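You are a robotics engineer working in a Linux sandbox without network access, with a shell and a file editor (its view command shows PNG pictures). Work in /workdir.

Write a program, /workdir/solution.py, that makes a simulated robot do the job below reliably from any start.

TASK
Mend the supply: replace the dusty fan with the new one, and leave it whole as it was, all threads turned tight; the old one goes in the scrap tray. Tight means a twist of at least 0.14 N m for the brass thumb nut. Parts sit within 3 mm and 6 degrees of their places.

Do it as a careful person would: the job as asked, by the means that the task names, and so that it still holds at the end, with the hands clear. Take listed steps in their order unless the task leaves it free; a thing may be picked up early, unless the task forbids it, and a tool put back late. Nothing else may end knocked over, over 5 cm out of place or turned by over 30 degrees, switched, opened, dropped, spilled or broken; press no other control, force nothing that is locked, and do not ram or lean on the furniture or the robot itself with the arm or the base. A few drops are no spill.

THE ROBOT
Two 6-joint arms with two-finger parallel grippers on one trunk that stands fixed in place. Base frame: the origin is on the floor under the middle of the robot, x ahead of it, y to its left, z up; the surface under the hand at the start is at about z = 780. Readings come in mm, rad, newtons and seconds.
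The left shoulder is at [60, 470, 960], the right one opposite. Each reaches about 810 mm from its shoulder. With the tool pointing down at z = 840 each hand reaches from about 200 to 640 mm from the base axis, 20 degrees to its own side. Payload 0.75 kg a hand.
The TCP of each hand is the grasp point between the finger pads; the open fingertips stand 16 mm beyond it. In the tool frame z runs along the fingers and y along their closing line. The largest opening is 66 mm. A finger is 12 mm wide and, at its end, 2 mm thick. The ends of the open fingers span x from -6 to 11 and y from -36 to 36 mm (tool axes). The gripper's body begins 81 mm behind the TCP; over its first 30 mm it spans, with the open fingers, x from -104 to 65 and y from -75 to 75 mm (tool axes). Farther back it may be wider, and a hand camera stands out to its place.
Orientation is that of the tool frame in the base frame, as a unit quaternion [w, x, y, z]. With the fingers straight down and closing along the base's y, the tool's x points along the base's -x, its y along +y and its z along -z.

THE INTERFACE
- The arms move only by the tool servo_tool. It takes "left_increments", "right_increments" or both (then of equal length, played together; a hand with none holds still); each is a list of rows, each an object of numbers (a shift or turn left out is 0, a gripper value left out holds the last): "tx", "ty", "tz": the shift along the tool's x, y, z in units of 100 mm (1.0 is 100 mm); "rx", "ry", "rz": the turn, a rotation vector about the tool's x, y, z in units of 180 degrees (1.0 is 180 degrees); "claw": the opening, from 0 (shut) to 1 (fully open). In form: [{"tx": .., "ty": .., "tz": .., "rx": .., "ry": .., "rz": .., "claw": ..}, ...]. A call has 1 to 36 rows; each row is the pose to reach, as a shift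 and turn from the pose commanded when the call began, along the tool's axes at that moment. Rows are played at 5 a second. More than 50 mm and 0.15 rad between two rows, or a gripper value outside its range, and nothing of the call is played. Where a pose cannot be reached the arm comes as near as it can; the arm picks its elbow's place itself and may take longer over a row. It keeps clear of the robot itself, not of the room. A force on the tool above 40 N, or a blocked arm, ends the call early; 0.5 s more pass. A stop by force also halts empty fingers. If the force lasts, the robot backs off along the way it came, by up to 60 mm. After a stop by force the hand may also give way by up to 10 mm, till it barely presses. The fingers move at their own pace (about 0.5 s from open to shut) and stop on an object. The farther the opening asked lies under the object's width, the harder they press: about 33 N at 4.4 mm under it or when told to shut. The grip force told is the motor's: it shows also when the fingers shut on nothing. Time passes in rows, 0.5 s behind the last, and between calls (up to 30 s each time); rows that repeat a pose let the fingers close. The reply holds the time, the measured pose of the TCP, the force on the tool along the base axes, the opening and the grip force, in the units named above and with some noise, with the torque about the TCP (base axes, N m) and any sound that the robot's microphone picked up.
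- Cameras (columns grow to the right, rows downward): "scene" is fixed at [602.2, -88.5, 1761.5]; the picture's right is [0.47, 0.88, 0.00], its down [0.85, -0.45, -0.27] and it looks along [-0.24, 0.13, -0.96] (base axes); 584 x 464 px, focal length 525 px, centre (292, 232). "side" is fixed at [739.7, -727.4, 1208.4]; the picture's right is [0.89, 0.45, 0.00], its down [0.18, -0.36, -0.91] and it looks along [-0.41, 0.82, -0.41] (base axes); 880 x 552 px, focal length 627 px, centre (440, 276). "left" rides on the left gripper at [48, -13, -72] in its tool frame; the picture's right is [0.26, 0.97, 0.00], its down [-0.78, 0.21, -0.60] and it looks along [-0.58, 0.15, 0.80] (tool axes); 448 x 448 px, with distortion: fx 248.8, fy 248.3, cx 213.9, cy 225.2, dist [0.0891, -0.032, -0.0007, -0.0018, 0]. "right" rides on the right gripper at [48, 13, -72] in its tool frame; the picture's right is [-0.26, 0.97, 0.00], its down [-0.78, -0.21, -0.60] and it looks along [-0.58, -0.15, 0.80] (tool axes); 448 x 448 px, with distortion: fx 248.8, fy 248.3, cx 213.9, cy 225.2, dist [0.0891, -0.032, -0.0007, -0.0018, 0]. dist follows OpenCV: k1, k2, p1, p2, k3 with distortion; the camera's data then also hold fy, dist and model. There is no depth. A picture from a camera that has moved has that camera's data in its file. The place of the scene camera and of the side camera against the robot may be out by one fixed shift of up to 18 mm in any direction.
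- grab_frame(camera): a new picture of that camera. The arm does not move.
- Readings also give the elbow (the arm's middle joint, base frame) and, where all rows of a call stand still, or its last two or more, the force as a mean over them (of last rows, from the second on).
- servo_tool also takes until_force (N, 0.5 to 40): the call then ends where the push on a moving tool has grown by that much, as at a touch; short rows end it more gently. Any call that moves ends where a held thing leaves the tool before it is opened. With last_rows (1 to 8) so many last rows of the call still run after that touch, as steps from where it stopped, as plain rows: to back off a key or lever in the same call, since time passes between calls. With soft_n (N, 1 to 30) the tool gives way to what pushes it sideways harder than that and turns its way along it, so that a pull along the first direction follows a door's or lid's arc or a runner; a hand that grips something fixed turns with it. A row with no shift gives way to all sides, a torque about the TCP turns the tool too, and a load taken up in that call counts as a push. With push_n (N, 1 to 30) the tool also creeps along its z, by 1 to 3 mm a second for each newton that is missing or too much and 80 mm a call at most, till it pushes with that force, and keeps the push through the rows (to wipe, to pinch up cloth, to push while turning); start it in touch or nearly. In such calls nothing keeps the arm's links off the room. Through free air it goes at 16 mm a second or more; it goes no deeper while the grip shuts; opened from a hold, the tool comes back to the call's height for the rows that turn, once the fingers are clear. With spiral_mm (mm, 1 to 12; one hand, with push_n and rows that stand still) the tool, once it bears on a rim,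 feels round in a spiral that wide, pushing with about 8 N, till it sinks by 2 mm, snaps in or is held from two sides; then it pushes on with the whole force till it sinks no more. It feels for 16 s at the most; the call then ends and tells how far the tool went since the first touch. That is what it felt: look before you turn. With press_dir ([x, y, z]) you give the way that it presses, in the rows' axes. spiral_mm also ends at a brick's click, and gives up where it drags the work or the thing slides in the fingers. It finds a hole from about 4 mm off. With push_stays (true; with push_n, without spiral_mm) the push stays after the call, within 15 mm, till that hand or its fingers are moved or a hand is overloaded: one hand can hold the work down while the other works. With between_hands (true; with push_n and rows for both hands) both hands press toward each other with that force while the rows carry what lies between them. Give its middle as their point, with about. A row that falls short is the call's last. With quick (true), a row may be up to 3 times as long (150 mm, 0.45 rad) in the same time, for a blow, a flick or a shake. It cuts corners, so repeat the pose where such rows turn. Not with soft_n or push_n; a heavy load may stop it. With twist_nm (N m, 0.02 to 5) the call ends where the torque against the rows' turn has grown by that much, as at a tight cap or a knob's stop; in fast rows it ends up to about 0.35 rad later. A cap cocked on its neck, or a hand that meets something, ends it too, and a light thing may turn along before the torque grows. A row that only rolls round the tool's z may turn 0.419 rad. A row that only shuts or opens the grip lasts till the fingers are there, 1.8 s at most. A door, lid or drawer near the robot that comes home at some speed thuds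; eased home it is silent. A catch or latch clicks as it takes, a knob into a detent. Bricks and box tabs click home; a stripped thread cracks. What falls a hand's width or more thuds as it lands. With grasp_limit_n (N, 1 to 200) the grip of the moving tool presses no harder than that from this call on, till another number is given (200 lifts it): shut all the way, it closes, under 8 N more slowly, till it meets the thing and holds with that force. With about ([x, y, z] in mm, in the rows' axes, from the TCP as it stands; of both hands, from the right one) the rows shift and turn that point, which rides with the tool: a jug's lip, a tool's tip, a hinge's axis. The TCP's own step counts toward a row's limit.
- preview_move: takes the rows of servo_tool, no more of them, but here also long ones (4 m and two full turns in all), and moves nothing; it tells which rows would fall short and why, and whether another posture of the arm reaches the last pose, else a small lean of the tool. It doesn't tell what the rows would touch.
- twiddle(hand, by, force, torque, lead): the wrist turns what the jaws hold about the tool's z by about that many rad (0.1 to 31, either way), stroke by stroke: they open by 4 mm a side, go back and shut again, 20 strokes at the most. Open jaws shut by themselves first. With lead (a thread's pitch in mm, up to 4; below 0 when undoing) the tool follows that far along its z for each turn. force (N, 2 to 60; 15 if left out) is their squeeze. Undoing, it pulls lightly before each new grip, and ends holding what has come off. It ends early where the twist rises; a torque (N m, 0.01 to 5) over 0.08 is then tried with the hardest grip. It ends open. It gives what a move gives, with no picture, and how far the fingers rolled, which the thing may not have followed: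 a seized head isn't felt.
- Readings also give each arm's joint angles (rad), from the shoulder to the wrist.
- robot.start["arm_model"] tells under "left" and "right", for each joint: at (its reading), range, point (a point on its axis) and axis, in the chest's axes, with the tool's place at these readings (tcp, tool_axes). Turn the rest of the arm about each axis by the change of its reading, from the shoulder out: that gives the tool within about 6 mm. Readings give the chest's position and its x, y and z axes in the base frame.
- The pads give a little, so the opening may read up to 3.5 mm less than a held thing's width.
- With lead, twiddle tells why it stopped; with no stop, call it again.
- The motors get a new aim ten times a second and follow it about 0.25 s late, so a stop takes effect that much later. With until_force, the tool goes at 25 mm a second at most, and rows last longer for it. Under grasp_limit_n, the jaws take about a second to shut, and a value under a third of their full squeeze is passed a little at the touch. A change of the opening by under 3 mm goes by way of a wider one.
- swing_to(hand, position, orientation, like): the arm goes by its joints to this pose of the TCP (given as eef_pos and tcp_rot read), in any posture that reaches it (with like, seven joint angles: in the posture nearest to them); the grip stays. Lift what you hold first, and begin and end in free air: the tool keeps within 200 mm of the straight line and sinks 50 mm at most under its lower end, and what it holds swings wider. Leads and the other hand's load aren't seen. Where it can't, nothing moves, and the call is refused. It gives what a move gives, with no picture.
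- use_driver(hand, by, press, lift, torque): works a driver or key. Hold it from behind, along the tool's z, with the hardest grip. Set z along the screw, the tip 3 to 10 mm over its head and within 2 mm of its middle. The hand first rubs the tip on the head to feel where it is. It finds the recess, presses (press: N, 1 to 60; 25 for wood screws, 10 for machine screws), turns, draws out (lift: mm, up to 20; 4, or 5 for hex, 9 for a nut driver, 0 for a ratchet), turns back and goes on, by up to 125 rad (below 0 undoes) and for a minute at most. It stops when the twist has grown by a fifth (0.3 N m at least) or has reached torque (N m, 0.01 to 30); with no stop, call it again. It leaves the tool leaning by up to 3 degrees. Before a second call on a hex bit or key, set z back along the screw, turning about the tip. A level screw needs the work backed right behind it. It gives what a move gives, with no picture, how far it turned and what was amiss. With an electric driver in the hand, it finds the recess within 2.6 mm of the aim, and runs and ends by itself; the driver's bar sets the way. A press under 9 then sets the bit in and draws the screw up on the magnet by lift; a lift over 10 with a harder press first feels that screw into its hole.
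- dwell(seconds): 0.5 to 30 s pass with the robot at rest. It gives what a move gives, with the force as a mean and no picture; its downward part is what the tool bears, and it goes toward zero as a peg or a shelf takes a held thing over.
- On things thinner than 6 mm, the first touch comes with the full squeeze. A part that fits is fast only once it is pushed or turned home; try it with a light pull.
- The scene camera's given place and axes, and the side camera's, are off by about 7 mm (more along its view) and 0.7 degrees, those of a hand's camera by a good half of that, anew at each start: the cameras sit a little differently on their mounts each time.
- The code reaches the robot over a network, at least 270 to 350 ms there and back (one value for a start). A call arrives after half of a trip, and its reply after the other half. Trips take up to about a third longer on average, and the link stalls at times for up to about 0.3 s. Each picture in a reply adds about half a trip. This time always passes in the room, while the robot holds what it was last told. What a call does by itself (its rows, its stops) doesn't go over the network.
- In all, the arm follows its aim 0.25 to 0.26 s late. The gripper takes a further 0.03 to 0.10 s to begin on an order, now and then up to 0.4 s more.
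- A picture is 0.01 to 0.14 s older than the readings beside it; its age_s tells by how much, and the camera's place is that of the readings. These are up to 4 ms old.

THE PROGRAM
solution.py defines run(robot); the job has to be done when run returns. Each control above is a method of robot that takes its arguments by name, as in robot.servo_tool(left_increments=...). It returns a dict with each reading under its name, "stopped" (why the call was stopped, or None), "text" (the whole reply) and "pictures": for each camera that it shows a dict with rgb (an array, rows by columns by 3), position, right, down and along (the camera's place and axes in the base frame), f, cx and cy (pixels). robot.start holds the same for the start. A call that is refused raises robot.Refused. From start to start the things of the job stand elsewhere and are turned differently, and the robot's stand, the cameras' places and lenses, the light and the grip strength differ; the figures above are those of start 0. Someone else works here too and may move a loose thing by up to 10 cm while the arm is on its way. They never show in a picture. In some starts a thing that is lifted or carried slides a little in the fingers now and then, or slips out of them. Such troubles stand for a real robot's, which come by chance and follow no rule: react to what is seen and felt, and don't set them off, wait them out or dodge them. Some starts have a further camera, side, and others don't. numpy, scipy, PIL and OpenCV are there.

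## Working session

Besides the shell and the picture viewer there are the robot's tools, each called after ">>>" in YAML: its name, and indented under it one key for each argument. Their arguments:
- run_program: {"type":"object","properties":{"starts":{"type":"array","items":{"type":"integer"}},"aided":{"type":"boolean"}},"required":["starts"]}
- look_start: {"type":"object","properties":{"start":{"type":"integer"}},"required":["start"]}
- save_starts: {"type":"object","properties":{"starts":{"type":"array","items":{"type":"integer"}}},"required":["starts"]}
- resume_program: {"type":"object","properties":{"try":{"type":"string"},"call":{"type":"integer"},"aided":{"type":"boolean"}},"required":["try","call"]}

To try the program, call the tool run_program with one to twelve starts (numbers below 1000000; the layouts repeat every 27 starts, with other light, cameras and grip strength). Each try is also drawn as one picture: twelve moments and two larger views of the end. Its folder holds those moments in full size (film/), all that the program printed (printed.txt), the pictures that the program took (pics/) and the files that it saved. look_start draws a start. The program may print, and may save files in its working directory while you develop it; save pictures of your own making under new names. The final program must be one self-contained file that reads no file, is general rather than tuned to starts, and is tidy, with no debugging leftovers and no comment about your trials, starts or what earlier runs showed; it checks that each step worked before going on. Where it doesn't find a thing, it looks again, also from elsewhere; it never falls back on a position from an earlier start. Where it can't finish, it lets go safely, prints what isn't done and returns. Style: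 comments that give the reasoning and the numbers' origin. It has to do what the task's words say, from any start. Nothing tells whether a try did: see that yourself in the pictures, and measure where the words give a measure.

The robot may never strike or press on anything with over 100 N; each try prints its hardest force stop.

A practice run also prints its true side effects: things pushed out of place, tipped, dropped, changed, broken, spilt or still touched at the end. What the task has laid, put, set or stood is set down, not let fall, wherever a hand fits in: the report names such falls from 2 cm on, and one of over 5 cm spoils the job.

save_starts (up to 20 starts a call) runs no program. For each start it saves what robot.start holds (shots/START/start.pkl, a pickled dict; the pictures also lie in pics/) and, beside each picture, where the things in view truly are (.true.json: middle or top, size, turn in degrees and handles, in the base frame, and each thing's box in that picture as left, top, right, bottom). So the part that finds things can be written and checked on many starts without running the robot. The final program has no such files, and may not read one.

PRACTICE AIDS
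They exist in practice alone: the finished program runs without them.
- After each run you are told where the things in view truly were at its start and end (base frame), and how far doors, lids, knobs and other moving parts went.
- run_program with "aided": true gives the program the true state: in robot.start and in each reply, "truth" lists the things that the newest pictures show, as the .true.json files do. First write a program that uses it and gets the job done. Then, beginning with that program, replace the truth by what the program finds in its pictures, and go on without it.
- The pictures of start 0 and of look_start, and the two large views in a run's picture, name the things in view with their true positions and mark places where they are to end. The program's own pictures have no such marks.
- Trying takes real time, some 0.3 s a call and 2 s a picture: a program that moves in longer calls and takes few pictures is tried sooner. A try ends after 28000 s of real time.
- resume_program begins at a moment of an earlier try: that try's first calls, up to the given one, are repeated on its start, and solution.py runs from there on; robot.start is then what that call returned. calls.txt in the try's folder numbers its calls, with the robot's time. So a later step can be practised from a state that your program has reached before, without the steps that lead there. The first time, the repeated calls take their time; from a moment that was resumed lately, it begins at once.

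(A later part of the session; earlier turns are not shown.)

```bash
cd /workdir && cat src/d_kin.py src/d_parts.py src/e_arm.py
```

```text
# ---------------------------------------------------------------------------------------------
# The arm's kinematics
# ---------------------------------------------------------------------------------------------

class Chain:
    """Forward and inverse kinematics of one arm, from the model that the robot gives."""

    def __init__(self, model, chest):
        self.used = [i for i, axis in enumerate(model["axis"]) if norm(axis) > 0.5]
        self.at = np.array(model["at"])[self.used]
        self.range = np.array(model["range"])[self.used]
        self.points = apply(chest, np.array(model["point"])[self.used])
        self.axes = unit(np.array(model["axis"])[self.used] @ chest[:3, :3].T)
        u, _, vt = np.linalg.svd(np.array(model["tool_axes"]).T)
        self.tool = chest @ pose(u @ vt, model["tcp"])
        self.shoulder = self.points[1]
        self.span = norm(self.points[2] - self.points[1]) + norm(self.points[4] - self.points[2])
        upper, fore = self.points[2] - self.points[1], self.points[4] - self.points[2]
        self.straight = self.at[2] - np.arccos(unit(upper) @ unit(fore))    # the elbow's reading then
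        self.hand_length = norm(self.tool[:3, 3] - self.points[4])

    def forward(self, q):
        """The tool's pose and the Jacobian (shift and turn in base axes for each joint)."""
        T, points, axes = np.eye(4), [], []
        for angle, point, axis in zip(q - self.at, self.points, self.axes):
            points.append(apply(T, point))
            axes.append(T[:3, :3] @ axis)
            R = rot(axis * angle)
            T = T @ pose(R, point - R @ point)
        T = T @ self.tool
        return T, np.hstack([np.cross(axes, T[:3, 3] - points), axes]).T

    def inverse(self, T, q):
        """The joint angles next to q that give the pose T (whatever their ranges), or None."""
        q = np.array(q, float)
        for _ in range(40):
            now, jacobian = self.forward(q)
            error = difference(T, now)
            if norm(error[:3]) < 0.005 and norm(error[3:]) < 2e-5:
                return q
            step = np.linalg.lstsq(jacobian, error, rcond=None)[0]
            q += step * min(1, 0.3 / np.abs(step).max())
        return None

    def facing(self, T):
        """Joint angles to start from for the pose T: the waist and the hand are turned towards it."""
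        def bearing(v):
            return np.arctan2(v[1], v[0])
        q = self.at.copy()
        turn = wrap(bearing(self.wrist(T) - self.shoulder) - bearing(self.wrist(self.tool) - self.shoulder))
        q[0] += turn * self.axes[0, 2]
        q[5] += wrap(yaw_of(T) - yaw_of(self.tool) - turn) * self.axes[5, 2]
        return q

    def wrist(self, T):
        return T[:3, 3] - self.hand_length * T[:3, 2]

    def slack(self, T):
        """By how many mm the arm could still stretch with the tool at T."""
        return self.span - norm(self.wrist(T) - self.shoulder)


def difference(A, B):
    """From pose B to pose A: the shift and the rotation vector, in the axes that they are given in."""
    return np.concatenate([A[:3, 3] - B[:3, 3], rotvec(A[:3, :3] @ B[:3, :3].T)])


def moved(T, d):
    """The pose that lies by the difference d from T."""
    return pose(rot(d[3:]) @ T[:3, :3], T[:3, 3] + d[:3])


class Kind:
    """A kind of loose thing.  Its origin is the middle of its underside."""

    def __init__(self, name, half, height, edges, symmetry, pads=None):
        self.name, self.half, self.height, self.symmetry = name, np.broadcast_to(half, 2), height, symmetry
        self.edges_from = edges
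        self.pads = pads        # how far over its underside the middle of the finger pads goes
        self.round = symmetry == 0
        self.opening = 32.0 if self.round else FULL_GAP

    def solid(self, margin):
        if self.round:
            return drum((0, 0, 0), self.half[0] + margin, -margin, self.height + margin)
        x, y = self.half + margin
        return box(-x, x, -y, y, -margin, self.height + margin)

    def refined(self, view, T, hidden, sigma, prior):
        fit = fit_edges(view, self.edges_from(inv(T)[:3, 3]), T, sigma, hidden, (6, 4, 3, 2, 1.5), prior)
        marks = list(fit.marks().values())
        fit.score = (np.mean(marks) + min(marks)) / 2 if marks and fit.count >= 20 else 0.0
        return fit

    def fits(self, view, guess, hidden, doubt, sigma, turn):
        """Fits near the guess: first from the guess itself, then from a search within doubt (mm)
        and turn (degrees) of it.  sigma is as for fit_edges."""
        yield self.refined(view, guess, hidden, sigma, guess)
        edges = self.edges_from(inv(guess)[:3, 3])
        turns = [0] if self.round else np.radians(np.linspace(-turn, turn, 1 + 2 * int(np.ceil(turn / 5))))
        poses = [guess @ flat(0, 0, rise * sigma[2], angle) for angle in turns for rise in (-1, 0, 1)]
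        chart = Chart(view, guess @ shift(0, 0, self.height), doubt + 1.8 * self.half[0] + 10, hidden)
        found = [self.refined(view, T, hidden, sigma, T) for T in chart.search(edges, poses, doubt, 5)]
        yield from sorted(found, key=lambda fit: -fit.score)


def label_print(view, T):
    """The print on the hub of a fan at T in the camera's frame: 4 cells to the mm, without shadows."""
    x, y = np.meshgrid(*[np.linspace(-10.5, 10.5, 85)] * 2)
    light = np.log(view.sample(view.project(apply(T, np.stack([x, y, 0 * x + FAN_HEIGHT - 0.5], -1)))).mean(2) + 0.02)
    ink = cv2.morphologyEx(light, cv2.MORPH_BLACKHAT, np.ones((11, 11))) * (np.hypot(x, y) < 8.3)
    return ink - cv2.GaussianBlur(ink, (0, 0), 4)


def likeness(label, other):
    """The correlation of two prints at the best shift within 1 mm."""
    return float(cv2.matchTemplate(label, other[4:-4, 4:-4], cv2.TM_CCOEFF_NORMED).max())


NUT = Kind("thumb nut", NUT_RADIUS, NUT_HEIGHT, nut_edges, 0, pads=8.5)
HELD_NUT = Kind("thumb nut", NUT_RADIUS, NUT_HEIGHT, lambda eye: nut_edges(eye, True), 0)
GUARD = Kind("guard", HALF, GUARD_HEIGHT, guard_edges, 4, pads=7.0)
OLD_FAN = Kind("dusty fan", HALF, FAN_HEIGHT, lambda eye: fan_edges(eye, ANY), 4, pads=10.0)
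NEW_FAN = Kind("new fan", HALF, FAN_HEIGHT, lambda eye: fan_edges(eye, BLUER), 4, pads=10.0)
TRAY = Kind("scrap tray", TRAY_HALF, TRAY_HEIGHT, tray_edges, 2)

# ---------------------------------------------------------------------------------------------
# One arm: moving it, and knowing where its tool truly is
# ---------------------------------------------------------------------------------------------

class Trouble(Exception):
    """A step did not work, and the job cannot go on as planned."""


class Slipped(Trouble):
    """What a hand held has left its jaws."""

    def __init__(self, arm):
        super().__init__(f"the {arm.held.kind.name} slipped out of the {arm.side} hand")
        self.arm = arm


DOWN = pose(np.diag([-1.0, 1.0, -1.0]))     # the tool over a level frame, fingers down
TIP = 15.2
TICK = 2 * np.pi / 4096
MOST_ROLL = 3.03
# How far the aim must lead each joint (rad) before it turns, downwards and upwards in its angle.
LEAD = np.array([[-2.5, -35, -12, -3, -4, -3], [2.5, -5, -4, 3, 3, 3]]) / 1000
LEAD_ROOM = np.array([6, 40, 0, 16, 16, 10]) / 1000
LEAST_SLACK = 12.0


class Arm:
    def __init__(self, robot, side, latest):
        self.robot, self.side, self.latest = robot, side, latest
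        chest = pose(np.array(latest["chest axes"]).T, latest["chest position"])
        self.chain = Chain(latest["arm_model"][side], chest)
        self.aim = self.read
        self.lead, self.lead_before_stop = LEAD.copy(), None
        self.sag, self.tilt = 0.0, np.zeros(3)  # from the read pose to the true one, in the waist's axes
        self.mount = inv(nominal_mount(side))   # the tool in the camera's frame
        self.mount_share = 0.0                  # how much of the fingers' outline speaks for that
        self.held, self.hold = None, None       # the part in the jaws, and its pose in the tool's frame

    def reading(self, name):
        return np.array(self.latest[f"{self.side}_{name}"], float)

    @property
    def read(self):
        w, x, y, z = self.reading("tcp_rot")
        return pose(Rotation.from_quat([x, y, z, w]).as_matrix(), self.reading("eef_pos"))

    @property
    def joints(self):
        return self.reading("joint angles")[self.chain.used]

    @property
    def gap(self):
        return float(self.reading("finger_gap"))

    def waist(self, T):
        way = T[:3, 3] - self.chain.shoulder
        return rot((0, 0, np.arctan2(way[1], way[0])))

    def error(self, T):
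        """From the read pose to the true one, near T.  It comes from the joints, so it turns with the waist."""
        return np.concatenate([(0, 0, self.sag), self.waist(T) @ self.tilt])

    @property
    def tool(self):
        return moved(self.read, self.error(self.read))

    @property
    def camera(self):
        return self.tool @ inv(self.mount)

    def as_read(self, T):
        return moved(T, -self.error(T))

    def call(self, control, **arguments):
        try:
            reply = getattr(self.robot, control)(**arguments)
        except self.robot.Refused as refusal:
            raise Trouble(f"{control} was refused: {refusal}") from None
        self.latest.update(reply)
        return reply

    def play(self, aims, gap=None, **options):
        """Plays the poses as rows.  Gives why they did not all run, or None."""
        poses = []
        for aim in aims:
            before = poses[-1] if poses else self.aim
            step = small(inv(before) @ aim)
            rolls = norm(step[:5]) < 1e-3
            count = int(max(norm(step[:3]) / 49, norm(step[3:]) / (0.415 if rolls else 0.148))) + 1
            poses += [before @ from_small(step * k / count) for k in range(1, count + 1)]
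        for first in range(0, len(poses), 36):
            batch = poses[first:first + 36]
            claw = {} if gap is None else {"claw": gap / FULL_GAP}
            steps = [small(inv(self.aim) @ aim) / np.repeat([100, np.pi], 3) for aim in batch]
            rows = [dict(zip(("tx", "ty", "tz", "rx", "ry", "rz"), step.tolist()), **claw) for step in steps]
            reply = self.call("servo_tool", **{f"{self.side}_increments": rows}, **options)
            stop = reply["stopped"] or ("out of reach" if "out of reach" in reply["text"] else None)
            self.aim = self.read if stop else batch[-1]
            if stop:    # the robot now takes the shoulder's sag into its own aim, till the next swing
                if self.lead_before_stop is None:
                    self.lead_before_stop = self.lead.copy()
                self.lead[:, 1] -= self.lead[:, 1].mean() + 0.003
            if self.held and self.gap < 2 * self.held.kind.half[0] - 6:
                raise Slipped(self)
            if stop:
                return stop
        return None

    @property
    def roll_sign(self):
        return float(np.sign(self.chain.axes[5] @ self.chain.tool[:3, 2]))

    @property
    def aims(self):
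        """The angles that the joints are told to take."""
        aims = self.chain.inverse(self.aim, self.joints)
        return self.joints if aims is None else aims

    def pose_for(self, aims):
        aims = np.clip(aims, self.chain.range[:, 0] + 0.004, self.chain.range[:, 1] - 0.004)
        aims[2] = max(aims[2], self.chain.straight + 0.05)
        return self.chain.forward(aims)[0]

    def with_shoulder(self, lead):
        """The present aim, but with the shoulder's leading its angle by so much (rad)."""
        aims = self.aims
        aims[1] = self.joints[1] + lead
        return self.pose_for(aims)

    @property
    def resting(self):
        """An aim under which the arm stays where it is."""
        return self.with_shoulder(self.lead[:, 1].mean())

    def bearing(self, extra=0.0):
        """An aim under which the tool just begins to sink; each extra mrad presses with some 1.5 N."""
        return self.with_shoulder(self.lead[1, 1] + extra)

    def follow(self, path, gap=None, free=True):
        """Runs through joint angles, each aim leading its joint in the way that it has to turn.

        The shoulder goes on creeping while its aim leads, so its lead is taken back at the end.
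        A move through free air shows how good the leads were."""
        start = q = self.joints
        leads, ways, rows = self.aims - q, np.zeros(6), []
        moving = np.ptp([q] + path, axis=0) > TICK / 2
        for angles in path:
            ways = np.where(moving & (np.abs(angles - q) > 1e-5), np.sign(angles - q), ways)
            leads = np.select([ways < 0, ways > 0], self.lead, leads)
            q = angles
            rows.append(self.pose_for(q + leads))
        leads[1] = self.lead[:, 1].mean()
        stop = self.play(rows + rows[-1:] * 2 + [self.pose_for(q + leads)], gap)
        if free and not stop:
            self.learn(ways, q - self.joints, stuck=np.abs(self.joints - start) < TICK / 2)
        return stop

    def learn(self, ways, short, stuck):
        """Changes the leads of the joints that turned these ways and ended short by so much."""
        # The elbow's miss moves the tool as half of it at the shoulder and half at the wrist would.
        short[[1, 4]] += short[2] / 2
        short = np.where(stuck, ways * np.maximum(1.5 * np.abs(short), 3 * TICK), short)
        short = np.clip(short, -0.02, 0.02) * np.abs(ways)
        self.lead += short * np.where([ways < 0, ways > 0], 0.55, [0.2, 0.45, 0, 0.3, 0.2, 0.2])
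        self.lead = np.clip(self.lead, LEAD - LEAD_ROOM, LEAD + LEAD_ROOM)

    def leaned(self, T):
        """The true pose T, leaning about its TCP no more than it takes to bring it within reach."""
        for _ in range(5):
            short = LEAST_SLACK - self.chain.slack(self.as_read(T))
            if short > 0:
                axis = np.cross(T[:3, 2], unit(self.chain.wrist(T) - self.chain.shoulder))
                T = pose(rot(axis / (axis @ axis) * short / self.chain.hand_length) @ T[:3, :3], T[:3, 3])
        return T

    def way(self, goal, step):
        """Joint angles that lead to a pose in steps of at most so many mm, easing in and out.

        The wrist goes in a straight line, which stays within reach if both ends do, and the hand
        rolls whichever way keeps its last joint within range."""
        q = self.joints
        start, wrist = self.chain.forward(q)[0], self.chain.wrist
        swing = np.cross(start[:3, 2], goal[:3, 2])
        swing = unit(swing) * np.arctan2(norm(swing), start[:3, 2] @ goal[:3, 2])
        travel = max(norm(goal[:3, 3] - start[:3, 3]), norm(wrist(goal) - wrist(start)))
        roll = rotvec((rot(swing) @ start[:3, :3]).T @ goal[:3, :3])[2]
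        count = int(np.ceil(1.25 * max(travel / step, norm(swing) / 0.1, min(abs(roll), 0.8) / 0.12, 0.1)))
        parts = np.arange(1, count + 1) / count
        parts -= 0.25 * np.sin(2 * np.pi * parts) / (2 * np.pi)
        path = []
        for t in parts:
            R = rot(swing * t) @ start[:3, :3]
            point = wrist(start) + t * (wrist(goal) - wrist(start)) + self.chain.hand_length * R[:, 2]
            q = self.chain.inverse(pose(R, point), q)
            if q is None:
                raise Trouble(f"the {self.side} hand cannot reach {goal[:3, 3].round()}")
            path.append(q)
        roll = np.clip(wrap(q[5] + self.roll_sign * roll), -MOST_ROLL, MOST_ROLL) - q[5]
        # Rows that only roll may be three times as fast, so most of a long roll comes first.
        ahead = np.sign(roll) * max(abs(roll) - 0.1 * count, 0)
        ahead = ahead if abs(ahead) > 0.5 else 0.0
        ahead = np.clip(self.joints[5] + ahead, -MOST_ROLL, MOST_ROLL) - self.joints[5] if ahead else 0.0
        return ahead, [q + np.eye(6)[5] * (ahead + t * (roll - ahead)) for q, t in zip(path, parts)]

    def move(self, goal, gap=None, step=35, free=True):
        """To a true pose, as near as the soft joints get at one go (2 to 3 mm)."""
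        target = self.as_read(self.leaned(goal))
        ahead, path = self.way(target, step)
        stop = None
        if ahead:
            stop = self.play(self.roll_rows(self.resting, ahead * self.roll_sign), gap)
            path = self.way(target, step)[1]
        stop = stop or self.follow(path, gap, free)
        if stop and free:
            raise Trouble(f"the {self.side} hand was stopped: {stop}")

    def raise_by(self, height, step, free=True):
        self.move(shift(0, 0, height) @ self.tool, step=step, free=free)

    def tap(self, down):
        """Lowers (or lifts) the tool by a few mm with the shoulder alone; gives how far it went."""
        change, before = np.zeros(6), self.read[2, 3]
        change[1] = -down / self.chain.forward(self.joints)[1][2, 1]
        self.follow([self.joints + change], free=False)
        return before - self.read[2, 3]

    def correct(self, d, height):
        """Moves the tool by a few mm, with as few joints as will do.

        Every joint that turns stops up to 1 mm off at the tool.  The waist and the wrist's pitch
        are the finest, and the shoulder alone moves the tool almost straight up or down; the price
        is a third of a degree of tilt for each mm along the arm."""
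        jacobian = self.chain.forward(self.joints)[1]
        joints = [0, 4, 5] + ([1] if abs(d[2]) > height else [])
        rows = [0, 1, 5] + ([2] if abs(d[2]) > height else [])
        change = np.zeros(6)
        change[joints] = np.linalg.solve(jacobian[np.ix_(rows, joints)], d[rows])
        self.follow([self.joints + change])

    def roll_rows(self, start, angle):
        count = int(np.ceil(abs(angle) / 0.41))
        return [start @ flat(0, 0, 0, angle * k / count) for k in range(1, count + 1)]

    @property
    def roll(self):
        """The last joint's angle; it grows as a nut is screwed in."""
        return self.joints[5] * self.roll_sign

    def roll_to(self, roll, start, gap):
        """Sets the jaws at the aim start, and then turns the last joint alone."""
        rows = self.roll_rows(start, roll - self.roll)
        stop = self.play([start] * 2 + rows + rows[-1:], gap)
        if stop:
            raise Trouble(f"the {self.side} hand was stopped: {stop}")

    def twist(self, angle, step, torque):
        """Rolls by an angle in steps, or till the twist has grown by the torque; gives whether it has."""
        self.set_gap(0)
        start = self.bearing()
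        self.play([start] * 2)
        rows = [start @ flat(0, 0, 0, turn) for turn in np.linspace(0, angle, int(angle / step) + 2)]
        return self.play(rows[1:], twist_nm=torque) is not None

    def touch_down(self, depth):
        """Taps downwards by so many mm, or till two taps in a row find the way blocked; gives how
        many mm were left.  A tap under 4 mm may not get the shoulder going; one of 7 mm presses
        with 20 N at the most."""
        lowest, blocked = self.read[2, 3] - depth, 0
        while self.read[2, 3] > lowest + 1 and blocked < 2:
            blocked = blocked + 1 if self.tap(np.clip(self.read[2, 3] - lowest, 5, 7)) < 1.2 else 0
        return self.read[2, 3] - lowest

    def set_gap(self, gap):
        self.play([self.resting] * 3, gap)

    def grip(self, part, place):
        """Shuts the jaws on a part that lies at this place.  They centre it and square it up."""
        hold = inv(self.tool) @ (self.in_line(place) if part.kind.round else place)
        self.set_gap(0)
        if abs(self.gap - 2 * part.kind.half[0] + 1) > 4:
            self.set_gap(part.kind.opening)
            raise Trouble(f"the {self.side} hand missed the {part.kind.name}")
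        across = hold[:3, np.abs(hold[1, :2]).argmax()]
        middle = apply(hold, (0, 0, part.kind.pads)) * [1, 0, 1]
        R = rot(np.cross(across, [0, np.sign(across[1]), 0])) @ hold[:3, :3]
        self.held, self.hold = part, pose(R, middle) @ shift(0, 0, -part.kind.pads)

    def let_go(self, gap):
        self.held = None
        self.set_gap(gap)

    def in_line(self, T):
        """The level pose at T's position that is turned as the hand is."""
        return flat(*T[:3, 3], np.arctan2(-self.tool[0, 1], self.tool[1, 1]))

    def swing(self, q):
        """To some joint angles by the robot's own joint move, after which the aim is known exactly."""
        lead = self.lead if self.lead_before_stop is None else self.lead_before_stop
        self.lead_before_stop = None
        aim, like = self.pose_for(q + lead.mean(0)), np.zeros(7)
        like[self.chain.used] = q
        x, y, z, w = Rotation.from_matrix(aim[:3, :3]).as_quat()
        self.call("swing_to", hand=self.side, position=aim[:3, 3].tolist(), orientation=[w, x, y, z],
                  like=like.tolist())
        self.aim, self.lead = aim, lead

    def picture(self):
        view = View(self.robot.grab_frame(camera=self.side)["pictures"][self.side])
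        if self.mount_share < 0.97 and self.gap > FULL_GAP - 3:
            self.calibrate(view)
        return view

    def calibrate(self, view):
        """Finds the tool in the camera's frame from the outline of the open fingers."""
        edges, nominal = finger_edges(self.gap), inv(nominal_mount(self.side))
        depths = [shift(0, 0, depth) @ nominal for depth in range(-12, 13, 3)]
        found = Chart(view, shift(*nominal[:3, 3]), 100).search(edges, depths, 10, 5)
        for rough in [self.mount] + found:
            fit = fit_edges(view, edges, rough, (5, 5, 5, 0.3, 0.3, 0.3), reaches=(10, 6, 3, 2, 1.5), prior=nominal)
            share = fit.count / len(edges.points)
            if share > max(self.mount_share, 0.8):
                self.mount, self.mount_share = fit.T, share

    def fingers(self):
        return [apply(self.mount, solid) for solid in finger_solids(self.gap)]

    def in_front(self):
        """What hides the things beyond the hand from its camera."""
        held = [apply(self.mount @ self.hold, self.held.kind.solid(1.5))] if self.held else []
        return self.fingers() + held

    def level_by(self, T):
        """Learns how far the hand leans from its readings, from a level thing at T in the camera's frame."""
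        levelling = self.waist(self.read).T @ np.cross((self.camera @ T)[:3, 2], [0, 0, 1])
        self.tilt = rotvec(rot(levelling) @ rot(self.tilt))

    def gauge_by(self, T, height):
        """Learns how far the hand hangs under its readings, from a thing at T of known height."""
        self.sag = np.clip(self.sag + height - (self.camera @ T)[2, 3], -12, 12)

    def sees(self, T, height):
        """The place of a level thing that is seen at T: where the line of sight meets its known height."""
        eye, seen = self.camera[:3, 3], self.camera @ T
        sight = seen[:3, 3] - eye
        return flat(*(eye + sight * (height - eye[2]) / sight[2]), yaw_of(seen))
```

```bash
cd /workdir && cat src/f_lid.py src/g_scene.py src/h_bench.py
```

```text
# ---------------------------------------------------------------------------------------------
# The supply in a hand camera's picture
# ---------------------------------------------------------------------------------------------

SURE = 0.9


def slot_pattern(view, T, hidden):
    """How well the picture's light and dark match the eight slots (a correlation), if they show.

    The edges alone fit nearly as well one slot further on; the plain lid at both ends tells."""
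    x, y = np.meshgrid(np.arange(-72, -8, 3), np.arange(-24, 25, 8))
    pixels = view.project(apply(T, np.stack([x, y, 0 * x], -1))).reshape(-1, 2)
    light = ((x % 6 != 0) | (x < -66) | (x > -24)).ravel()
    seen = view.inside(pixels) & (view.sample(pixels, hidden.astype(np.float32)) < 0.01)
    if min(np.sum(seen & light), np.sum(seen & ~light)) < 4:
        return None
    return float(np.corrcoef(view.sample(pixels)[seen].sum(1) + 1e-6 * light[seen], light[seen])[0, 1])


class Supply:
    """The supply's lid and what is mounted on it at present."""

    def __init__(self, place):
        self.place = place          # the lid's middle in the base frame
        self.home = None            # where it belongs
        self.parts = [OLD_FAN, GUARD]
        self.nuts = {0: NUT_SEATED, 1: NUT_SEATED}      # for each stud that has one, its height over the lid

    @property
    def height(self):
        return sum(part.height for part in self.parts)

    def at(self, point, z, yaw=0.0):
        """The tool's pose, fingers down, over a point of the lid."""
        return self.place @ flat(point[0], point[1], z, yaw) @ DOWN

    def edges_in(self, view, T, in_front):
        """The edges that can be seen with the lid at T, and the mask of what hides the lid."""
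        upright = [drum(stud, NUT_RADIUS + 1, 26, 46) if i in self.nuts else drum(stud, 3, self.height, STUD_HEIGHT)
                   for i, stud in enumerate(STUDS)]
        above = in_front + [apply(T, solid) for solid in upright]
        seat, top, stack = shift(*SEAT), OPENING, []
        if self.parts:
            seat = shift(SEAT[0], 0, self.height - self.parts[-1].height)
            top = self.parts[-1].edges_from(inv(T @ seat)[:3, 3])
            top, stack = top.where(top.points[:, 2] > 0), [apply(T, box(-1, 51, -26, 26, 0, self.height + 1))]
        hidden, top = view.mask(above + stack), top.visible(view, T @ seat, view.mask(above))
        lid = LID.visible(view, T, hidden)
        return lid.joined(top, seat, "top") if len(top.points) >= 20 else lid, hidden

    def refined(self, view, T, in_front):
        """The fit next to T.  The slots alone leave the tilt open, so it is held till the ends are found."""
        for tilt, reaches in ((0.3, (6, 4, 3)), (2, (3, 2, 1.5))):
            edges, hidden = self.edges_in(view, T, in_front)
            fit = fit_edges(view, edges, T, (20, 20, 20, tilt, tilt, 5), reaches=reaches)
            T = fit.T
        pattern = slot_pattern(view, T, hidden)
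        marks = dict(fit.marks(), **({} if pattern is None else {"pattern": pattern}))
        # The lid's lines are all alike, so it takes three kinds of them; the top part alone fixes a place.
        enough = len(marks) + ("top" in marks) >= 3 and fit.count >= 60
        fit.score = float(np.mean(list(marks.values()))) if enough else 0.0
        return fit

    def fit(self, view, guess, in_front, doubt):
        """The lid in the camera's frame; doubt (mm) is how far it is likely to lie from the guess."""
        best = None
        for reach in (0, doubt, 2 * doubt + 20):
            for T in self.searched(view, guess, in_front, reach) if reach else [guess]:
                fit = self.refined(view, T, in_front)
                best = fit if best is None or fit.score > best.score else best
                if best.score >= SURE:
                    return best
            neighbours = [self.refined(view, best.T @ shift(x, 0, 0), in_front) for x in (-6, 6)]
            best = max([best] + neighbours, key=lambda fit: fit.score)
            if best.score >= SURE:
                break
        return best

    def searched(self, view, guess, in_front, reach):
        """The best places within reach (mm) of the guess, in turn by the lid and by its top part."""
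        edges = self.edges_in(view, guess, in_front)[0]
        turns = np.radians(np.arange(-1, 1.1, 0.25 if reach > 15 else 0.5) * (12 if reach > 15 else 5))
        rises = np.arange(-1, 1.1, 0.25) * min(reach, 20)
        poses = [guess @ shift(*SEAT) @ flat(0, 0, rise, turn) @ shift(*-SEAT) for turn in turns for rise in rises]
        lists = []
        for part, height in ((edges.group != "top", 0), (edges.group == "top", self.height)):
            if part.sum() > 30:
                chart = Chart(view, guess @ shift(0, 0, height), 100 + reach, view.mask(in_front))
                lists.append(chart.search(edges.where(part), poses, reach, 4))
        return [T for rank in zip(*lists) for T in rank]

# ---------------------------------------------------------------------------------------------
# The overview from the scene camera: good to about 25 mm, enough to aim a hand camera
# ---------------------------------------------------------------------------------------------

CELL = 2.5
MAP_X, MAP_Y = np.meshgrid(np.arange(150, 850, CELL), np.arange(-600, 600, CELL))


def table_map(view, height):
    """The picture redrawn on the level plane at this height over the table; black where it ends."""
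    pixels = view.project(apply(inv(view.given), np.stack([MAP_X, MAP_Y, 0 * MAP_X + TABLE_Z + height], -1)))
    return view.sample(pixels), view.inside(pixels)


def within(x, y, half_x, half_y):
    return (np.abs(x) < half_x) & (np.abs(y) < half_y)


def supply_pattern(x, y):
    """In blue light the grey lid is bright, its slots less so, the wood dim and the fan dark."""
    return np.select([within(x - SEAT[0], y, 26, 26), within(x + 45, y, 22, 28), within(x, y, *LID_HALF)],
                     [0.25, 0.75, 1.0], 0.45)


def fan_pattern(x, y):
    return within(x, y, HALF, HALF) * np.where(np.hypot(x, y) > 21, 1.0, 0.5)


def tray_pattern(x, y):
    return within(x, y, *TRAY_HALF) * 1.0


def best_match(image, pattern, half, period, least):
    """Where a pattern shows most strongly with a correlation of at least this much, or None."""
    count = int(half / CELL)
    x, y = np.meshgrid(*[np.arange(-count, count + 1) * CELL] * 2)
    best = (0, None)
    for yaw in np.radians(np.arange(0, period, 4)):
        c, s = np.cos(yaw), np.sin(yaw)
        template = cv2.GaussianBlur(pattern(c * x + s * y, c * y - s * x).astype(np.float32), (0, 0), 0.7)
        likeness = cv2.matchTemplate(image, template, cv2.TM_CCOEFF_NORMED)
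        strength = cv2.matchTemplate(image, template, cv2.TM_CCOEFF) * (likeness > least) * likeness ** 4
        row, column = np.array(np.unravel_index(strength.argmax(), strength.shape)) + count
        if strength.max() > best[0]:
            best = (strength.max(), flat(MAP_X[row, column], MAP_Y[row, column], TABLE_Z, yaw))
    return best[1]


def shades(rgb):
    """Colours without their brightness, so that shadows do not count."""
    return rgb / (rgb.sum(-1, keepdims=True) + 0.05)


def supply_in_scene(view):
    place = best_match(table_map(view, LID_HEIGHT)[0][..., 2].copy(), supply_pattern, 90, 360, 0.55)
    return None if place is None else place @ shift(0, 0, LID_HEIGHT)


def new_fan_in_scene(view):
    shade = shades(table_map(view, FAN_HEIGHT)[0])
    return best_match(shade[..., 2] - shade[..., 0], fan_pattern, 40, 90, 0.6)


def tray_in_scene(view):
    shade = shades(table_map(view, 20)[0])
    return best_match(shade[..., 0] - shade[..., 1], tray_pattern, 90, 180, 0.6)


def best_stretch(votes):
    """The run of cells whose votes add up to the most, less the 4 by which the grain is blurred."""
    total = np.concatenate([[0], np.cumsum(votes)])
    end = (total - np.minimum.accumulate(total)).argmax()
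    return slice(total[:end + 1].argmin() + 4, end - 4)


def bare_table(view):
    """For each cell of the map, the distance (mm) to anything that is not bare table.

    The floor has nearly the wood's colour, but not its grain.  The table stands square to the robot."""
    rgb, seen = table_map(view, 0)
    light = np.log(rgb.sum(2) + 0.05)
    grain = np.abs(cv2.GaussianBlur(light, (0, 0), 0.7) - cv2.GaussianBlur(light, (0, 0), 2))
    grain = cv2.medianBlur(np.clip(grain * 2000, 0, 255).astype(np.uint8), 11)
    shade = cv2.GaussianBlur(shades(rgb), (0, 0), 1.5)
    middle = seen & within(MAP_X - 500, MAP_Y, 130, 280)
    brown = seen & (np.linalg.norm(shade - np.median(shade[middle], 0), axis=2) < 0.06)
    votes = seen * ((brown & (grain > 0.5 * np.median(grain[middle & brown]))) - 0.5)
    columns = best_stretch(votes.sum(0))
    rows = best_stretch(votes[:, columns].sum(1))
    bare = np.zeros(brown.shape, np.uint8)
    bare[rows, columns] = brown[rows, columns]
    return cv2.distanceTransform(np.pad(cv2.medianBlur(bare, 5), 1), cv2.DIST_L2, 5)[1:-1, 1:-1] * CELL

# ---------------------------------------------------------------------------------------------
# What lies where, and how a part can be taken from one place to another
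# ---------------------------------------------------------------------------------------------

PADS = np.array([1.0, 0.0, 10.0])
QUARTERS = np.arange(4) * np.pi / 2
ACROSS = QUARTERS[1::2]     # the jaws close along the lid's length


def grasp(kind, yaw, lean=0.0):
    """The tool's pose in a part's frame.  Leaning about the closing line keeps the pads flat on it."""
    return flat(0, 0, kind.pads, yaw) @ DOWN @ pose(rot((0, np.radians(lean), 0))) @ shift(*-PADS)


def lattice(xs, ys, zs):
    return np.stack(np.meshgrid(xs, ys, zs), -1).reshape(-1, 3).astype(float)


def hand_points(side, gap):
    """Points on the gripper's body and camera and, if a gap is given, on the fingers."""
    rail = lattice(np.linspace(-30, 30, 5), np.linspace(-75, 75, 9), [-74, -111])
    housing = lattice(np.linspace(-104, -45, 4), [-25, 0, 25], [-86, -111])
    points = [rail, housing, apply(nominal_mount(side), lattice([-12, 12], [-12, 12], [2, -20]))]
    for solid in finger_solids(gap) if gap else ():
        points += [solid[:8:2] + t * (solid[8::2] - solid[:8:2]) for t in np.linspace(0, 1.2, 7)]
    return np.vstack(points)


def roll_at(arm, T):
    """The angle of the arm's last joint with the tool at T."""
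    q = arm.chain.inverse(arm.as_read(arm.leaned(T)), arm.chain.facing(T))
    return np.inf if q is None else wrap(q[5])


Route = collections.namedtuple("Route", "arm grasp goal cost")


class Part:
    def __init__(self, kind, place=None):
        self.kind = kind
        self.place = place      # where it was last seen lying; None while it is mounted or held


class Bench:
    def __init__(self, supply, tray, new_fan, bare):
        self.supply, self.tray, self.new_fan = Supply(supply), Part(TRAY, tray), Part(NEW_FAN, new_fan)
        self.old_fan, self.guard, self.nuts = Part(OLD_FAN), Part(GUARD), [Part(NUT), Part(NUT)]
        self.bare = bare
        self.offset = np.zeros(3)       # from the scene camera's places to the hand camera's

    def loose(self, but=()):
        return [part for part in [self.tray, self.new_fan, self.old_fan, self.guard] + self.nuts
                if part.place is not None and part not in but]

    def keep_off(self, place):
        x, y = place[:2, 3] - self.offset[:2]
        self.bare = np.minimum(self.bare, np.hypot(MAP_X - x, MAP_Y - y) - 30)

    def in_tray(self, part):
        if part.place is None:
            return False
        x, y, z = (inv(self.tray.place) @ part.place)[:3, 3]
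        return within(x, y, *(TRAY.half - 20)) and z < 15

    def room(self, points, but=()):
        """The least distance from some points to the things on the table."""
        lid, nuts = self.supply.place, self.supply.nuts
        boxes = [(lid, LID_HALF, 0), (lid @ shift(*SEAT), HALF, self.supply.height)]
        boxes += [(lid @ shift(*stud), *((NUT_RADIUS, 45) if i in nuts else (4, STUD_HEIGHT)))
                  for i, stud in enumerate(STUDS)]
        boxes += [(part.place, part.kind.half, part.kind.height) for part in self.loose(but)]
        least = np.inf
        for place, half, top in boxes:
            local = apply(inv(place), points)
            outside = np.maximum(np.column_stack([np.abs(local[:, :2]) - half, local[:, 2] - top]), 0)
            least = np.minimum(least, np.linalg.norm(outside, axis=1))
        return least

    def clearance(self, arm, T, part, on_table=True):
        """The room (mm) round the hand at T; 0 if it cannot stand there or cannot rise from there."""
        if (min(arm.chain.slack(arm.as_read(shift(0, 0, z) @ T)) for z in (0, 30)) < LEAST_SLACK + 6
                or abs(roll_at(arm, T)) > MOST_ROLL - 0.2):
            return 0
        body = apply(T, hand_points(arm.side, None))
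        points = apply(T, hand_points(arm.side, part.kind.opening)) if on_table else body
        return min(body[:, 2].min() - TABLE_Z - 6, self.room(points, [part]).min())

    def takes(self, part, place, arms, most_lean, quarters=QUARTERS):
        """The ways to take a part that lies at this place; a degree of lean costs 1."""
        for arm, lean, yaw in itertools.product(arms, np.arange(-most_lean, most_lean + 1, 4), quarters):
            G = grasp(part.kind, yaw, lean)
            room = self.clearance(arm, place @ G, part)
            if room > 3:
                roll, slack = roll_at(arm, place @ G), arm.chain.slack(arm.as_read(place @ G))
                yield Route(arm, G, None, abs(lean) + (abs(roll) + abs(roll - arm.joints[5])) / 2
                            + 3 * max(14 - room, 0) + 0.5 * max(32 - slack, 0))

    def cheapest(self, part, takes, goals, costs, on_table=True, accept=lambda goal: True):
        """Of the ways to take a part and the goals for it, the pair that costs least; or None."""
        order, options = np.argsort(costs), []
        for arm, G, _, cost in takes:
            wrists = goals[order, :3, :3] @ arm.chain.wrist(G) + goals[order, :3, 3] + (0, 0, 30)
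            near = np.linalg.norm(wrists - arm.chain.shoulder, axis=1) < arm.chain.span - 2 * LEAST_SLACK
            options += [Route(arm, G, goals[i], cost + costs[i]) for i in order[near][:200]]
        for route in sorted(options, key=lambda route: route.cost)[:1500]:
            if self.clearance(route.arm, route.goal @ route.grasp, part, on_table) > 9 and accept(route.goal):
                return route
        return None

    def onto_table(self, part, source, takes, taker, quarters=QUARTERS):
        """A route to a free place where the arm called taker can take the part again, or else as
        far towards that arm as may be."""
        free = self.bare[::4, ::4] > part.kind.half[0] + 20
        points = np.column_stack([MAP_X[::4, ::4][free], MAP_Y[::4, ::4][free], np.full(free.sum(), TABLE_Z)])
        points += self.offset
        room = np.minimum(self.room(points, [part]), self.bare[::4, ::4][free] + 10) - part.kind.half[0]
        points, room = points[room > 28], room[room > 28]
        wrists = points + (0, 0, taker.chain.hand_length + 60)
        slack = taker.chain.span - np.linalg.norm(wrists - taker.chain.shoulder, axis=1)
        costs = (0.7 * np.maximum(45 - slack, 0) + 20 * (slack < 20) + 0.5 * np.maximum(slack - 250, 0)
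                 + 0.3 * np.maximum(55 - room, 0) + 0.03 * np.linalg.norm(points - source[:3, 3], axis=1))
        if part not in (self.old_fan, self.new_fan):
            # Nuts and guard keep out of the fans' way: the strip that both arms reach, and the
            # room for a leaning hand.
            costs += 0.1 * np.maximum(130 - np.abs(points[:, 1]), 0)
            for other in self.loose([self.guard] + self.nuts):
                costs += 0.1 * np.maximum(170 - np.linalg.norm(points - other.place[:3, 3], axis=1), 0)
        turns = np.radians([0, 45, -45, 90, -90, 135, -135, 180])
        goals = np.repeat([[flat(0, 0, 0, yaw_of(source) + turn) for turn in turns]], len(points), 0)
        goals[..., :3, 3] = points[:, None]
        costs = costs[:, None] + np.abs(turns)

        def accept(goal):
            far = taker.chain.slack(goal @ shift(0, 0, 60) @ DOWN) < 20
            return any(take.cost < (45 if far else 5) for take in self.takes(part, goal, [taker], 32 * far, quarters))
        arguments = (part, list(takes), goals.reshape(-1, 4, 4), costs.ravel())
        return self.cheapest(*arguments, accept=accept) or self.cheapest(*arguments)

    def into_tray(self, takes):
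        """A route for the old fan; it lies square in the tray's middle if that can be reached."""
        places = list(itertools.product([0, 10, -10], [0, 6, -6], np.radians(np.arange(0, 360, 22.5))))
        goals = np.array([self.tray.place @ flat(x, y, TRAY_FLOOR, turn) for x, y, turn in places])
        costs = np.array([0.6 * np.hypot(x, y) + 3 * abs(wrap(turn, np.pi / 2)) for x, y, turn in places])
        return self.cheapest(self.old_fan, takes, goals, costs, on_table=False)

    def onto_supply(self, part, takes, point):
        """A route on to the studs, or None.  A nut can go on in any turn, the others in one only."""
        goal = self.supply.place @ shift(point[0], point[1], STUD_HEIGHT)
        routes = [take._replace(goal=goal) for take in takes if part.kind.round
                  or (take.arm.chain.slack(take.arm.as_read(goal @ take.grasp)) > 0
                      and abs(roll_at(take.arm, goal @ take.grasp)) < MOST_ROLL - 0.2)]
        return min(routes, key=lambda route: route.cost, default=None)
```

```bash
cd /workdir && cat src/i_hands.py src/z_run.py
```

```text
# ---------------------------------------------------------------------------------------------
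# Finding things, taking them and setting them down
# ---------------------------------------------------------------------------------------------

TRAVEL = TABLE_Z + 140      # a carried part then passes 25 mm over the nuts


def backed_off(T, distance):
    return T @ shift(0, 0, -distance)


class Hands:
    def __init__(self, robot):
        self.robot, latest = robot, dict(robot.start)
        self.arms = [Arm(robot, side, latest) for side in ("left", "right")]
        self.bench = self.supply = None
        self.label = None       # the old fan's print, as it lay on the supply

    # --- moving about

    @staticmethod
    def rest_pose(arm):
        return flat(320, 0.95 * arm.chain.shoulder[1], 1010, 0) @ DOWN

    @staticmethod
    def rise(arm):
        if arm.tool[2, 3] < TRAVEL - 8:
            arm.raise_by(TRAVEL - arm.tool[2, 3], step=15)
        if arm.lead_before_stop is not None:
            arm.swing(arm.joints)

    def park(self, arm):
        if norm(difference(self.rest_pose(arm), arm.tool)[:2]) > 40:
            self.rise(arm)
            arm.move(self.rest_pose(arm))

    def travel(self, arm, goal, gap=None):
        """Up, across and down to a pose, with the other arm out of the way."""
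        self.park(self.arms[arm is self.arms[0]])
        self.rise(arm)
        arm.move(shift(0, 0, max(TRAVEL - goal[2, 3], 0)) @ goal, gap)
        if goal[2, 3] < TRAVEL - 3:
            arm.move(goal, step=18)

    @staticmethod
    def align(arm, look, goal, side, height, turn=3.0, tries=10):
        """Looks and corrects till the tool, or the part in it, is at goal() within these mm and
        degrees.  The bounds widen with each try, up to twice as much."""
        for attempt in range(tries + 1):
            look()
            carried = arm.hold if arm.held else np.eye(4)
            target = arm.leaned(goal() @ inv(carried))
            d = difference(target @ carried, arm.tool @ carried)
            miss = max(norm(d[:2]) / side, abs(d[2]) / height, np.degrees(abs(d[5])) / turn)
            if norm(d[:3]) > 7 or np.degrees(norm(d[3:5])) > 2.5 + 0.5 * attempt:
                arm.move(target, step=8)
            elif miss < 1 + (attempt / tries) ** 2:
                return
            else:
                arm.correct(0.85 * d, 0.7 * height)
        raise Trouble(f"the {arm.side} hand does not settle in its place")

    # --- looking

    def scene(self):
        for arm in self.arms:
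            self.park(arm)
        return View(self.robot.grab_frame(camera="scene")["pictures"]["scene"])

    def see_supply(self, arm, doubt=8):
        """Takes the supply's place from a new picture, and gives that picture."""
        for _ in range(2):
            view = arm.picture()
            fit = self.supply.fit(view, inv(arm.camera) @ self.supply.place, arm.in_front(), doubt)
            if fit.score >= 0.74:
                seat = fit.T @ shift(*SEAT)
                arm.level_by(seat)
                arm.gauge_by(seat, TABLE_Z + LID_HEIGHT)
                self.supply.place = arm.sees(seat, TABLE_Z + LID_HEIGHT) @ shift(*-SEAT)
                return view
        raise Trouble("the supply is not to be seen")

    def visit_supply(self, arm, gap=None):
        """Looks at the supply from above: from one side, from the other, and after a new overview."""
        for attempt in range(4):
            views = sorted((self.supply.at((12, 0), 92 + 10 * attempt, yaw) for yaw in ACROSS),
                           key=lambda T: abs(roll_at(arm, T)))
            self.travel(arm, views[attempt % 2], gap)
            try:
                return self.see_supply(arm, 45)
            except Trouble:
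                place = supply_in_scene(self.scene()) if attempt == 1 else None
                if place is not None:
                    self.supply.place = shift(*self.bench.offset) @ place
        raise Trouble("the supply is not to be found")

    def fit_part(self, arm, view, part, place, doubt, turn=15):
        """A part near this place, in the camera's frame; None if the picture does not show it."""
        sigma = (30, 30, 4, 2, 2, 0.01) if part.kind.round else (30, 30, 6, 2, 2, 10)
        others = [other.place[:3, 3] for other in self.bench.loose([part, self.bench.tray])]
        for fit in part.kind.fits(view, inv(arm.camera) @ place, view.mask(arm.in_front()), doubt, sigma, turn):
            seen = arm.camera @ fit.T
            if (fit.score >= 0.72 and abs(seen[2, 3] - place[2, 3]) < 16 and tilt_of(seen) < 9
                    and (part.kind is TRAY or all(norm(seen[:3, 3] - other) > 18 for other in others))):
                return fit.T @ self.right_way_round(view, fit.T) if part.kind is NEW_FAN else fit.T
        return None

    def right_way_round(self, view, T):
        """The quarter turn that makes the new fan's label read as the old one's did.  The seat has
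        contacts on one side, so the fan has to go on that way round."""
        turns = [flat(0, 0, 0, yaw) for yaw in QUARTERS]
        marks = [likeness(label_print(view, T @ turn), self.label) for turn in turns]
        second, best = np.sort(marks)[-2:]
        return turns[np.argmax(marks)] if best > second + 0.15 else np.eye(4)

    def see_part(self, arm, part, doubts=(8, 30)):
        """Takes a lying part's place from a new picture."""
        view = arm.picture()
        for doubt in doubts:
            T = self.fit_part(arm, view, part, part.place, doubt, 15 if doubt < 60 else 180 / max(part.kind.symmetry, 1))
            if T is not None:
                # A nut is too small to show its tilt, and it shows its distance only from close by.
                if not part.kind.round:
                    arm.level_by(T)
                if not part.kind.round or norm(T[:3, 3]) < 140:
                    arm.gauge_by(T, part.place[2, 3])
                part.place = arm.sees(T, part.place[2, 3])
                return view
        raise Trouble(f"the {part.kind.name} is not to be seen")

    def find(self, arm, part, hover):
        """Looks for a part from a pose over its last place, and then from elsewhere."""
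        self.travel(arm, hover, None if arm.held else FULL_GAP)
        try:
            return self.see_part(arm, part, (45, 125))
        except Trouble:
            pass
        finder = {NEW_FAN: new_fan_in_scene, TRAY: tray_in_scene}.get(part.kind)
        place = finder(self.scene()) if finder else None
        if place is not None:
            part.place = shift(*self.bench.offset) @ place
        middle = part.place
        for far, bearing in [(0, 0)] + [(far, yaw) for far in (70, 150) for yaw in QUARTERS]:
            near = flat(*middle[:3, 3], bearing) @ shift(far, 0, 0)
            part.place = flat(*near[:3, 3], yaw_of(middle))
            looker = arm if arm.held else max(self.arms, key=lambda a: a.chain.slack(near @ DOWN) + 60 * (a is arm))
            above = flat(*near[:2, 3], TRAVEL + 25, bearing) @ DOWN
            if looker.chain.slack(above) > -130:
                self.travel(looker, above, None if looker.held else FULL_GAP)
                try:
                    return self.see_part(looker, part, (100,))
                except Trouble:
                    pass
        part.place = middle
        raise Trouble(f"the {part.kind.name} is not to be found")

    @staticmethod
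    def see_held(arm, view):
        """Measures how the part sits in the jaws; gives whether it shows.  The pads leave it free
        to slide along them and to pivot about their closing line."""
        kind = HELD_NUT if arm.held.kind.round else arm.held.kind
        sigma = (3, 0.5, 1.5, 0.7, 3, 0.01) if kind.round else (3, 3, 3, 3, 3, 2)
        hidden, best = view.mask(arm.fingers()), None
        for pivot, z, x in itertools.product(np.radians([0, 10, -10]), (0, 4, -4), (0, 4, -4, 8, -8)):
            slid = shift(x, 0, z) @ shift(*PADS) @ pose(rot((0, pivot, 0))) @ shift(*-PADS)
            guess = arm.mount @ slid @ arm.hold
            fit = kind.refined(view, guess, hidden, sigma, guess)
            # Another pose has to fit clearly better to be believed.
            best = fit if best is None or fit.score > best.score + 0.05 else best
            if best.score >= 0.8:
                break
        if best.score >= 0.65:
            arm.hold = inv(arm.mount) @ best.T
        return best.score >= 0.65

    # --- carrying

    def fetch(self, part, plan):
        """Takes a lying part by the route that plan() gives once the part has been seen."""
        route = plan()
        for attempt in range(3):
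            arm = route.arm if route else max(self.arms, key=lambda a: a.chain.slack(part.place @ DOWN))
            G = route.grasp if route else grasp(part.kind, 0)
            self.find(arm, part, backed_off(part.place @ G, 115))
            route = plan()
            if route and route.arm is arm:
                break
        if not route:
            raise Trouble(f"no hand can get at the {part.kind.name}")
        arm, G = route.arm, route.grasp
        self.travel(arm, backed_off(part.place @ G, 65), FULL_GAP)
        self.see_part(arm, part, (20, 125))
        route = plan()
        if not route or route.arm is not arm:
            raise Trouble(f"the {part.kind.name} lies otherwise than it seemed")
        G = route.grasp
        if norm(difference(backed_off(part.place @ G, 65), arm.tool) / [20, 20, 20, 0.3, 0.3, 0.3]) > 1:
            self.travel(arm, backed_off(part.place @ G, 65))
            self.see_part(arm, part)
        self.close_in(arm, part.kind, lambda: part.place @ G, lambda: self.see_part(arm, part))
        arm.grip(part, part.place)
        arm.raise_by(45, step=8)
        part.place = None
        return route

    def close_in(self, arm, kind, goal, look):
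        """Lowers the open jaws round a part, in two stages, till the tool is at goal()."""
        arm.move(backed_off(goal(), 28), kind.opening, step=12)
        look()
        arm.move(backed_off(goal(), 4), step=7)
        self.align(arm, look, goal, 1.2 if kind.round else 1.8, 1.5)

    def set_down(self, arm, goal, gap):
        """Lowers the held part on to a level place till it is borne, and lets go of it."""
        part = arm.held
        self.travel(arm, shift(0, 0, 45) @ goal @ inv(arm.hold))
        self.see_held(arm, arm.picture())
        arm.move(shift(0, 0, 7) @ goal @ inv(arm.hold), step=6, free=False)
        # The readings' error in height differs by up to 4 mm from place to place.
        borne_at = arm.touch_down((arm.tool @ arm.hold - goal)[2, 3] + 10) - 10
        if abs(borne_at) > 8:
            self.bench.keep_off(goal)
            raise Trouble(f"the {part.kind.name} is not borne at the height of its place")
        lying = arm.tool @ arm.hold
        part.place = flat(*lying[:2, 3], goal[2, 3], yaw_of(lying))
        arm.let_go(gap)
        arm.raise_by(40, step=10)
        self.see_part(arm, part)

    def lay_aside(self, arm, taker, quarters=QUARTERS):
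        part = arm.held
        route = self.bench.onto_table(part, arm.tool @ arm.hold, [Route(arm, inv(arm.hold), None, 0)], taker, quarters)
        if route is None:
            raise Trouble(f"there is no free place for the {part.kind.name}")
        self.set_down(arm, route.goal, part.kind.opening)


def run(robot):
    Job(robot).mend()
```

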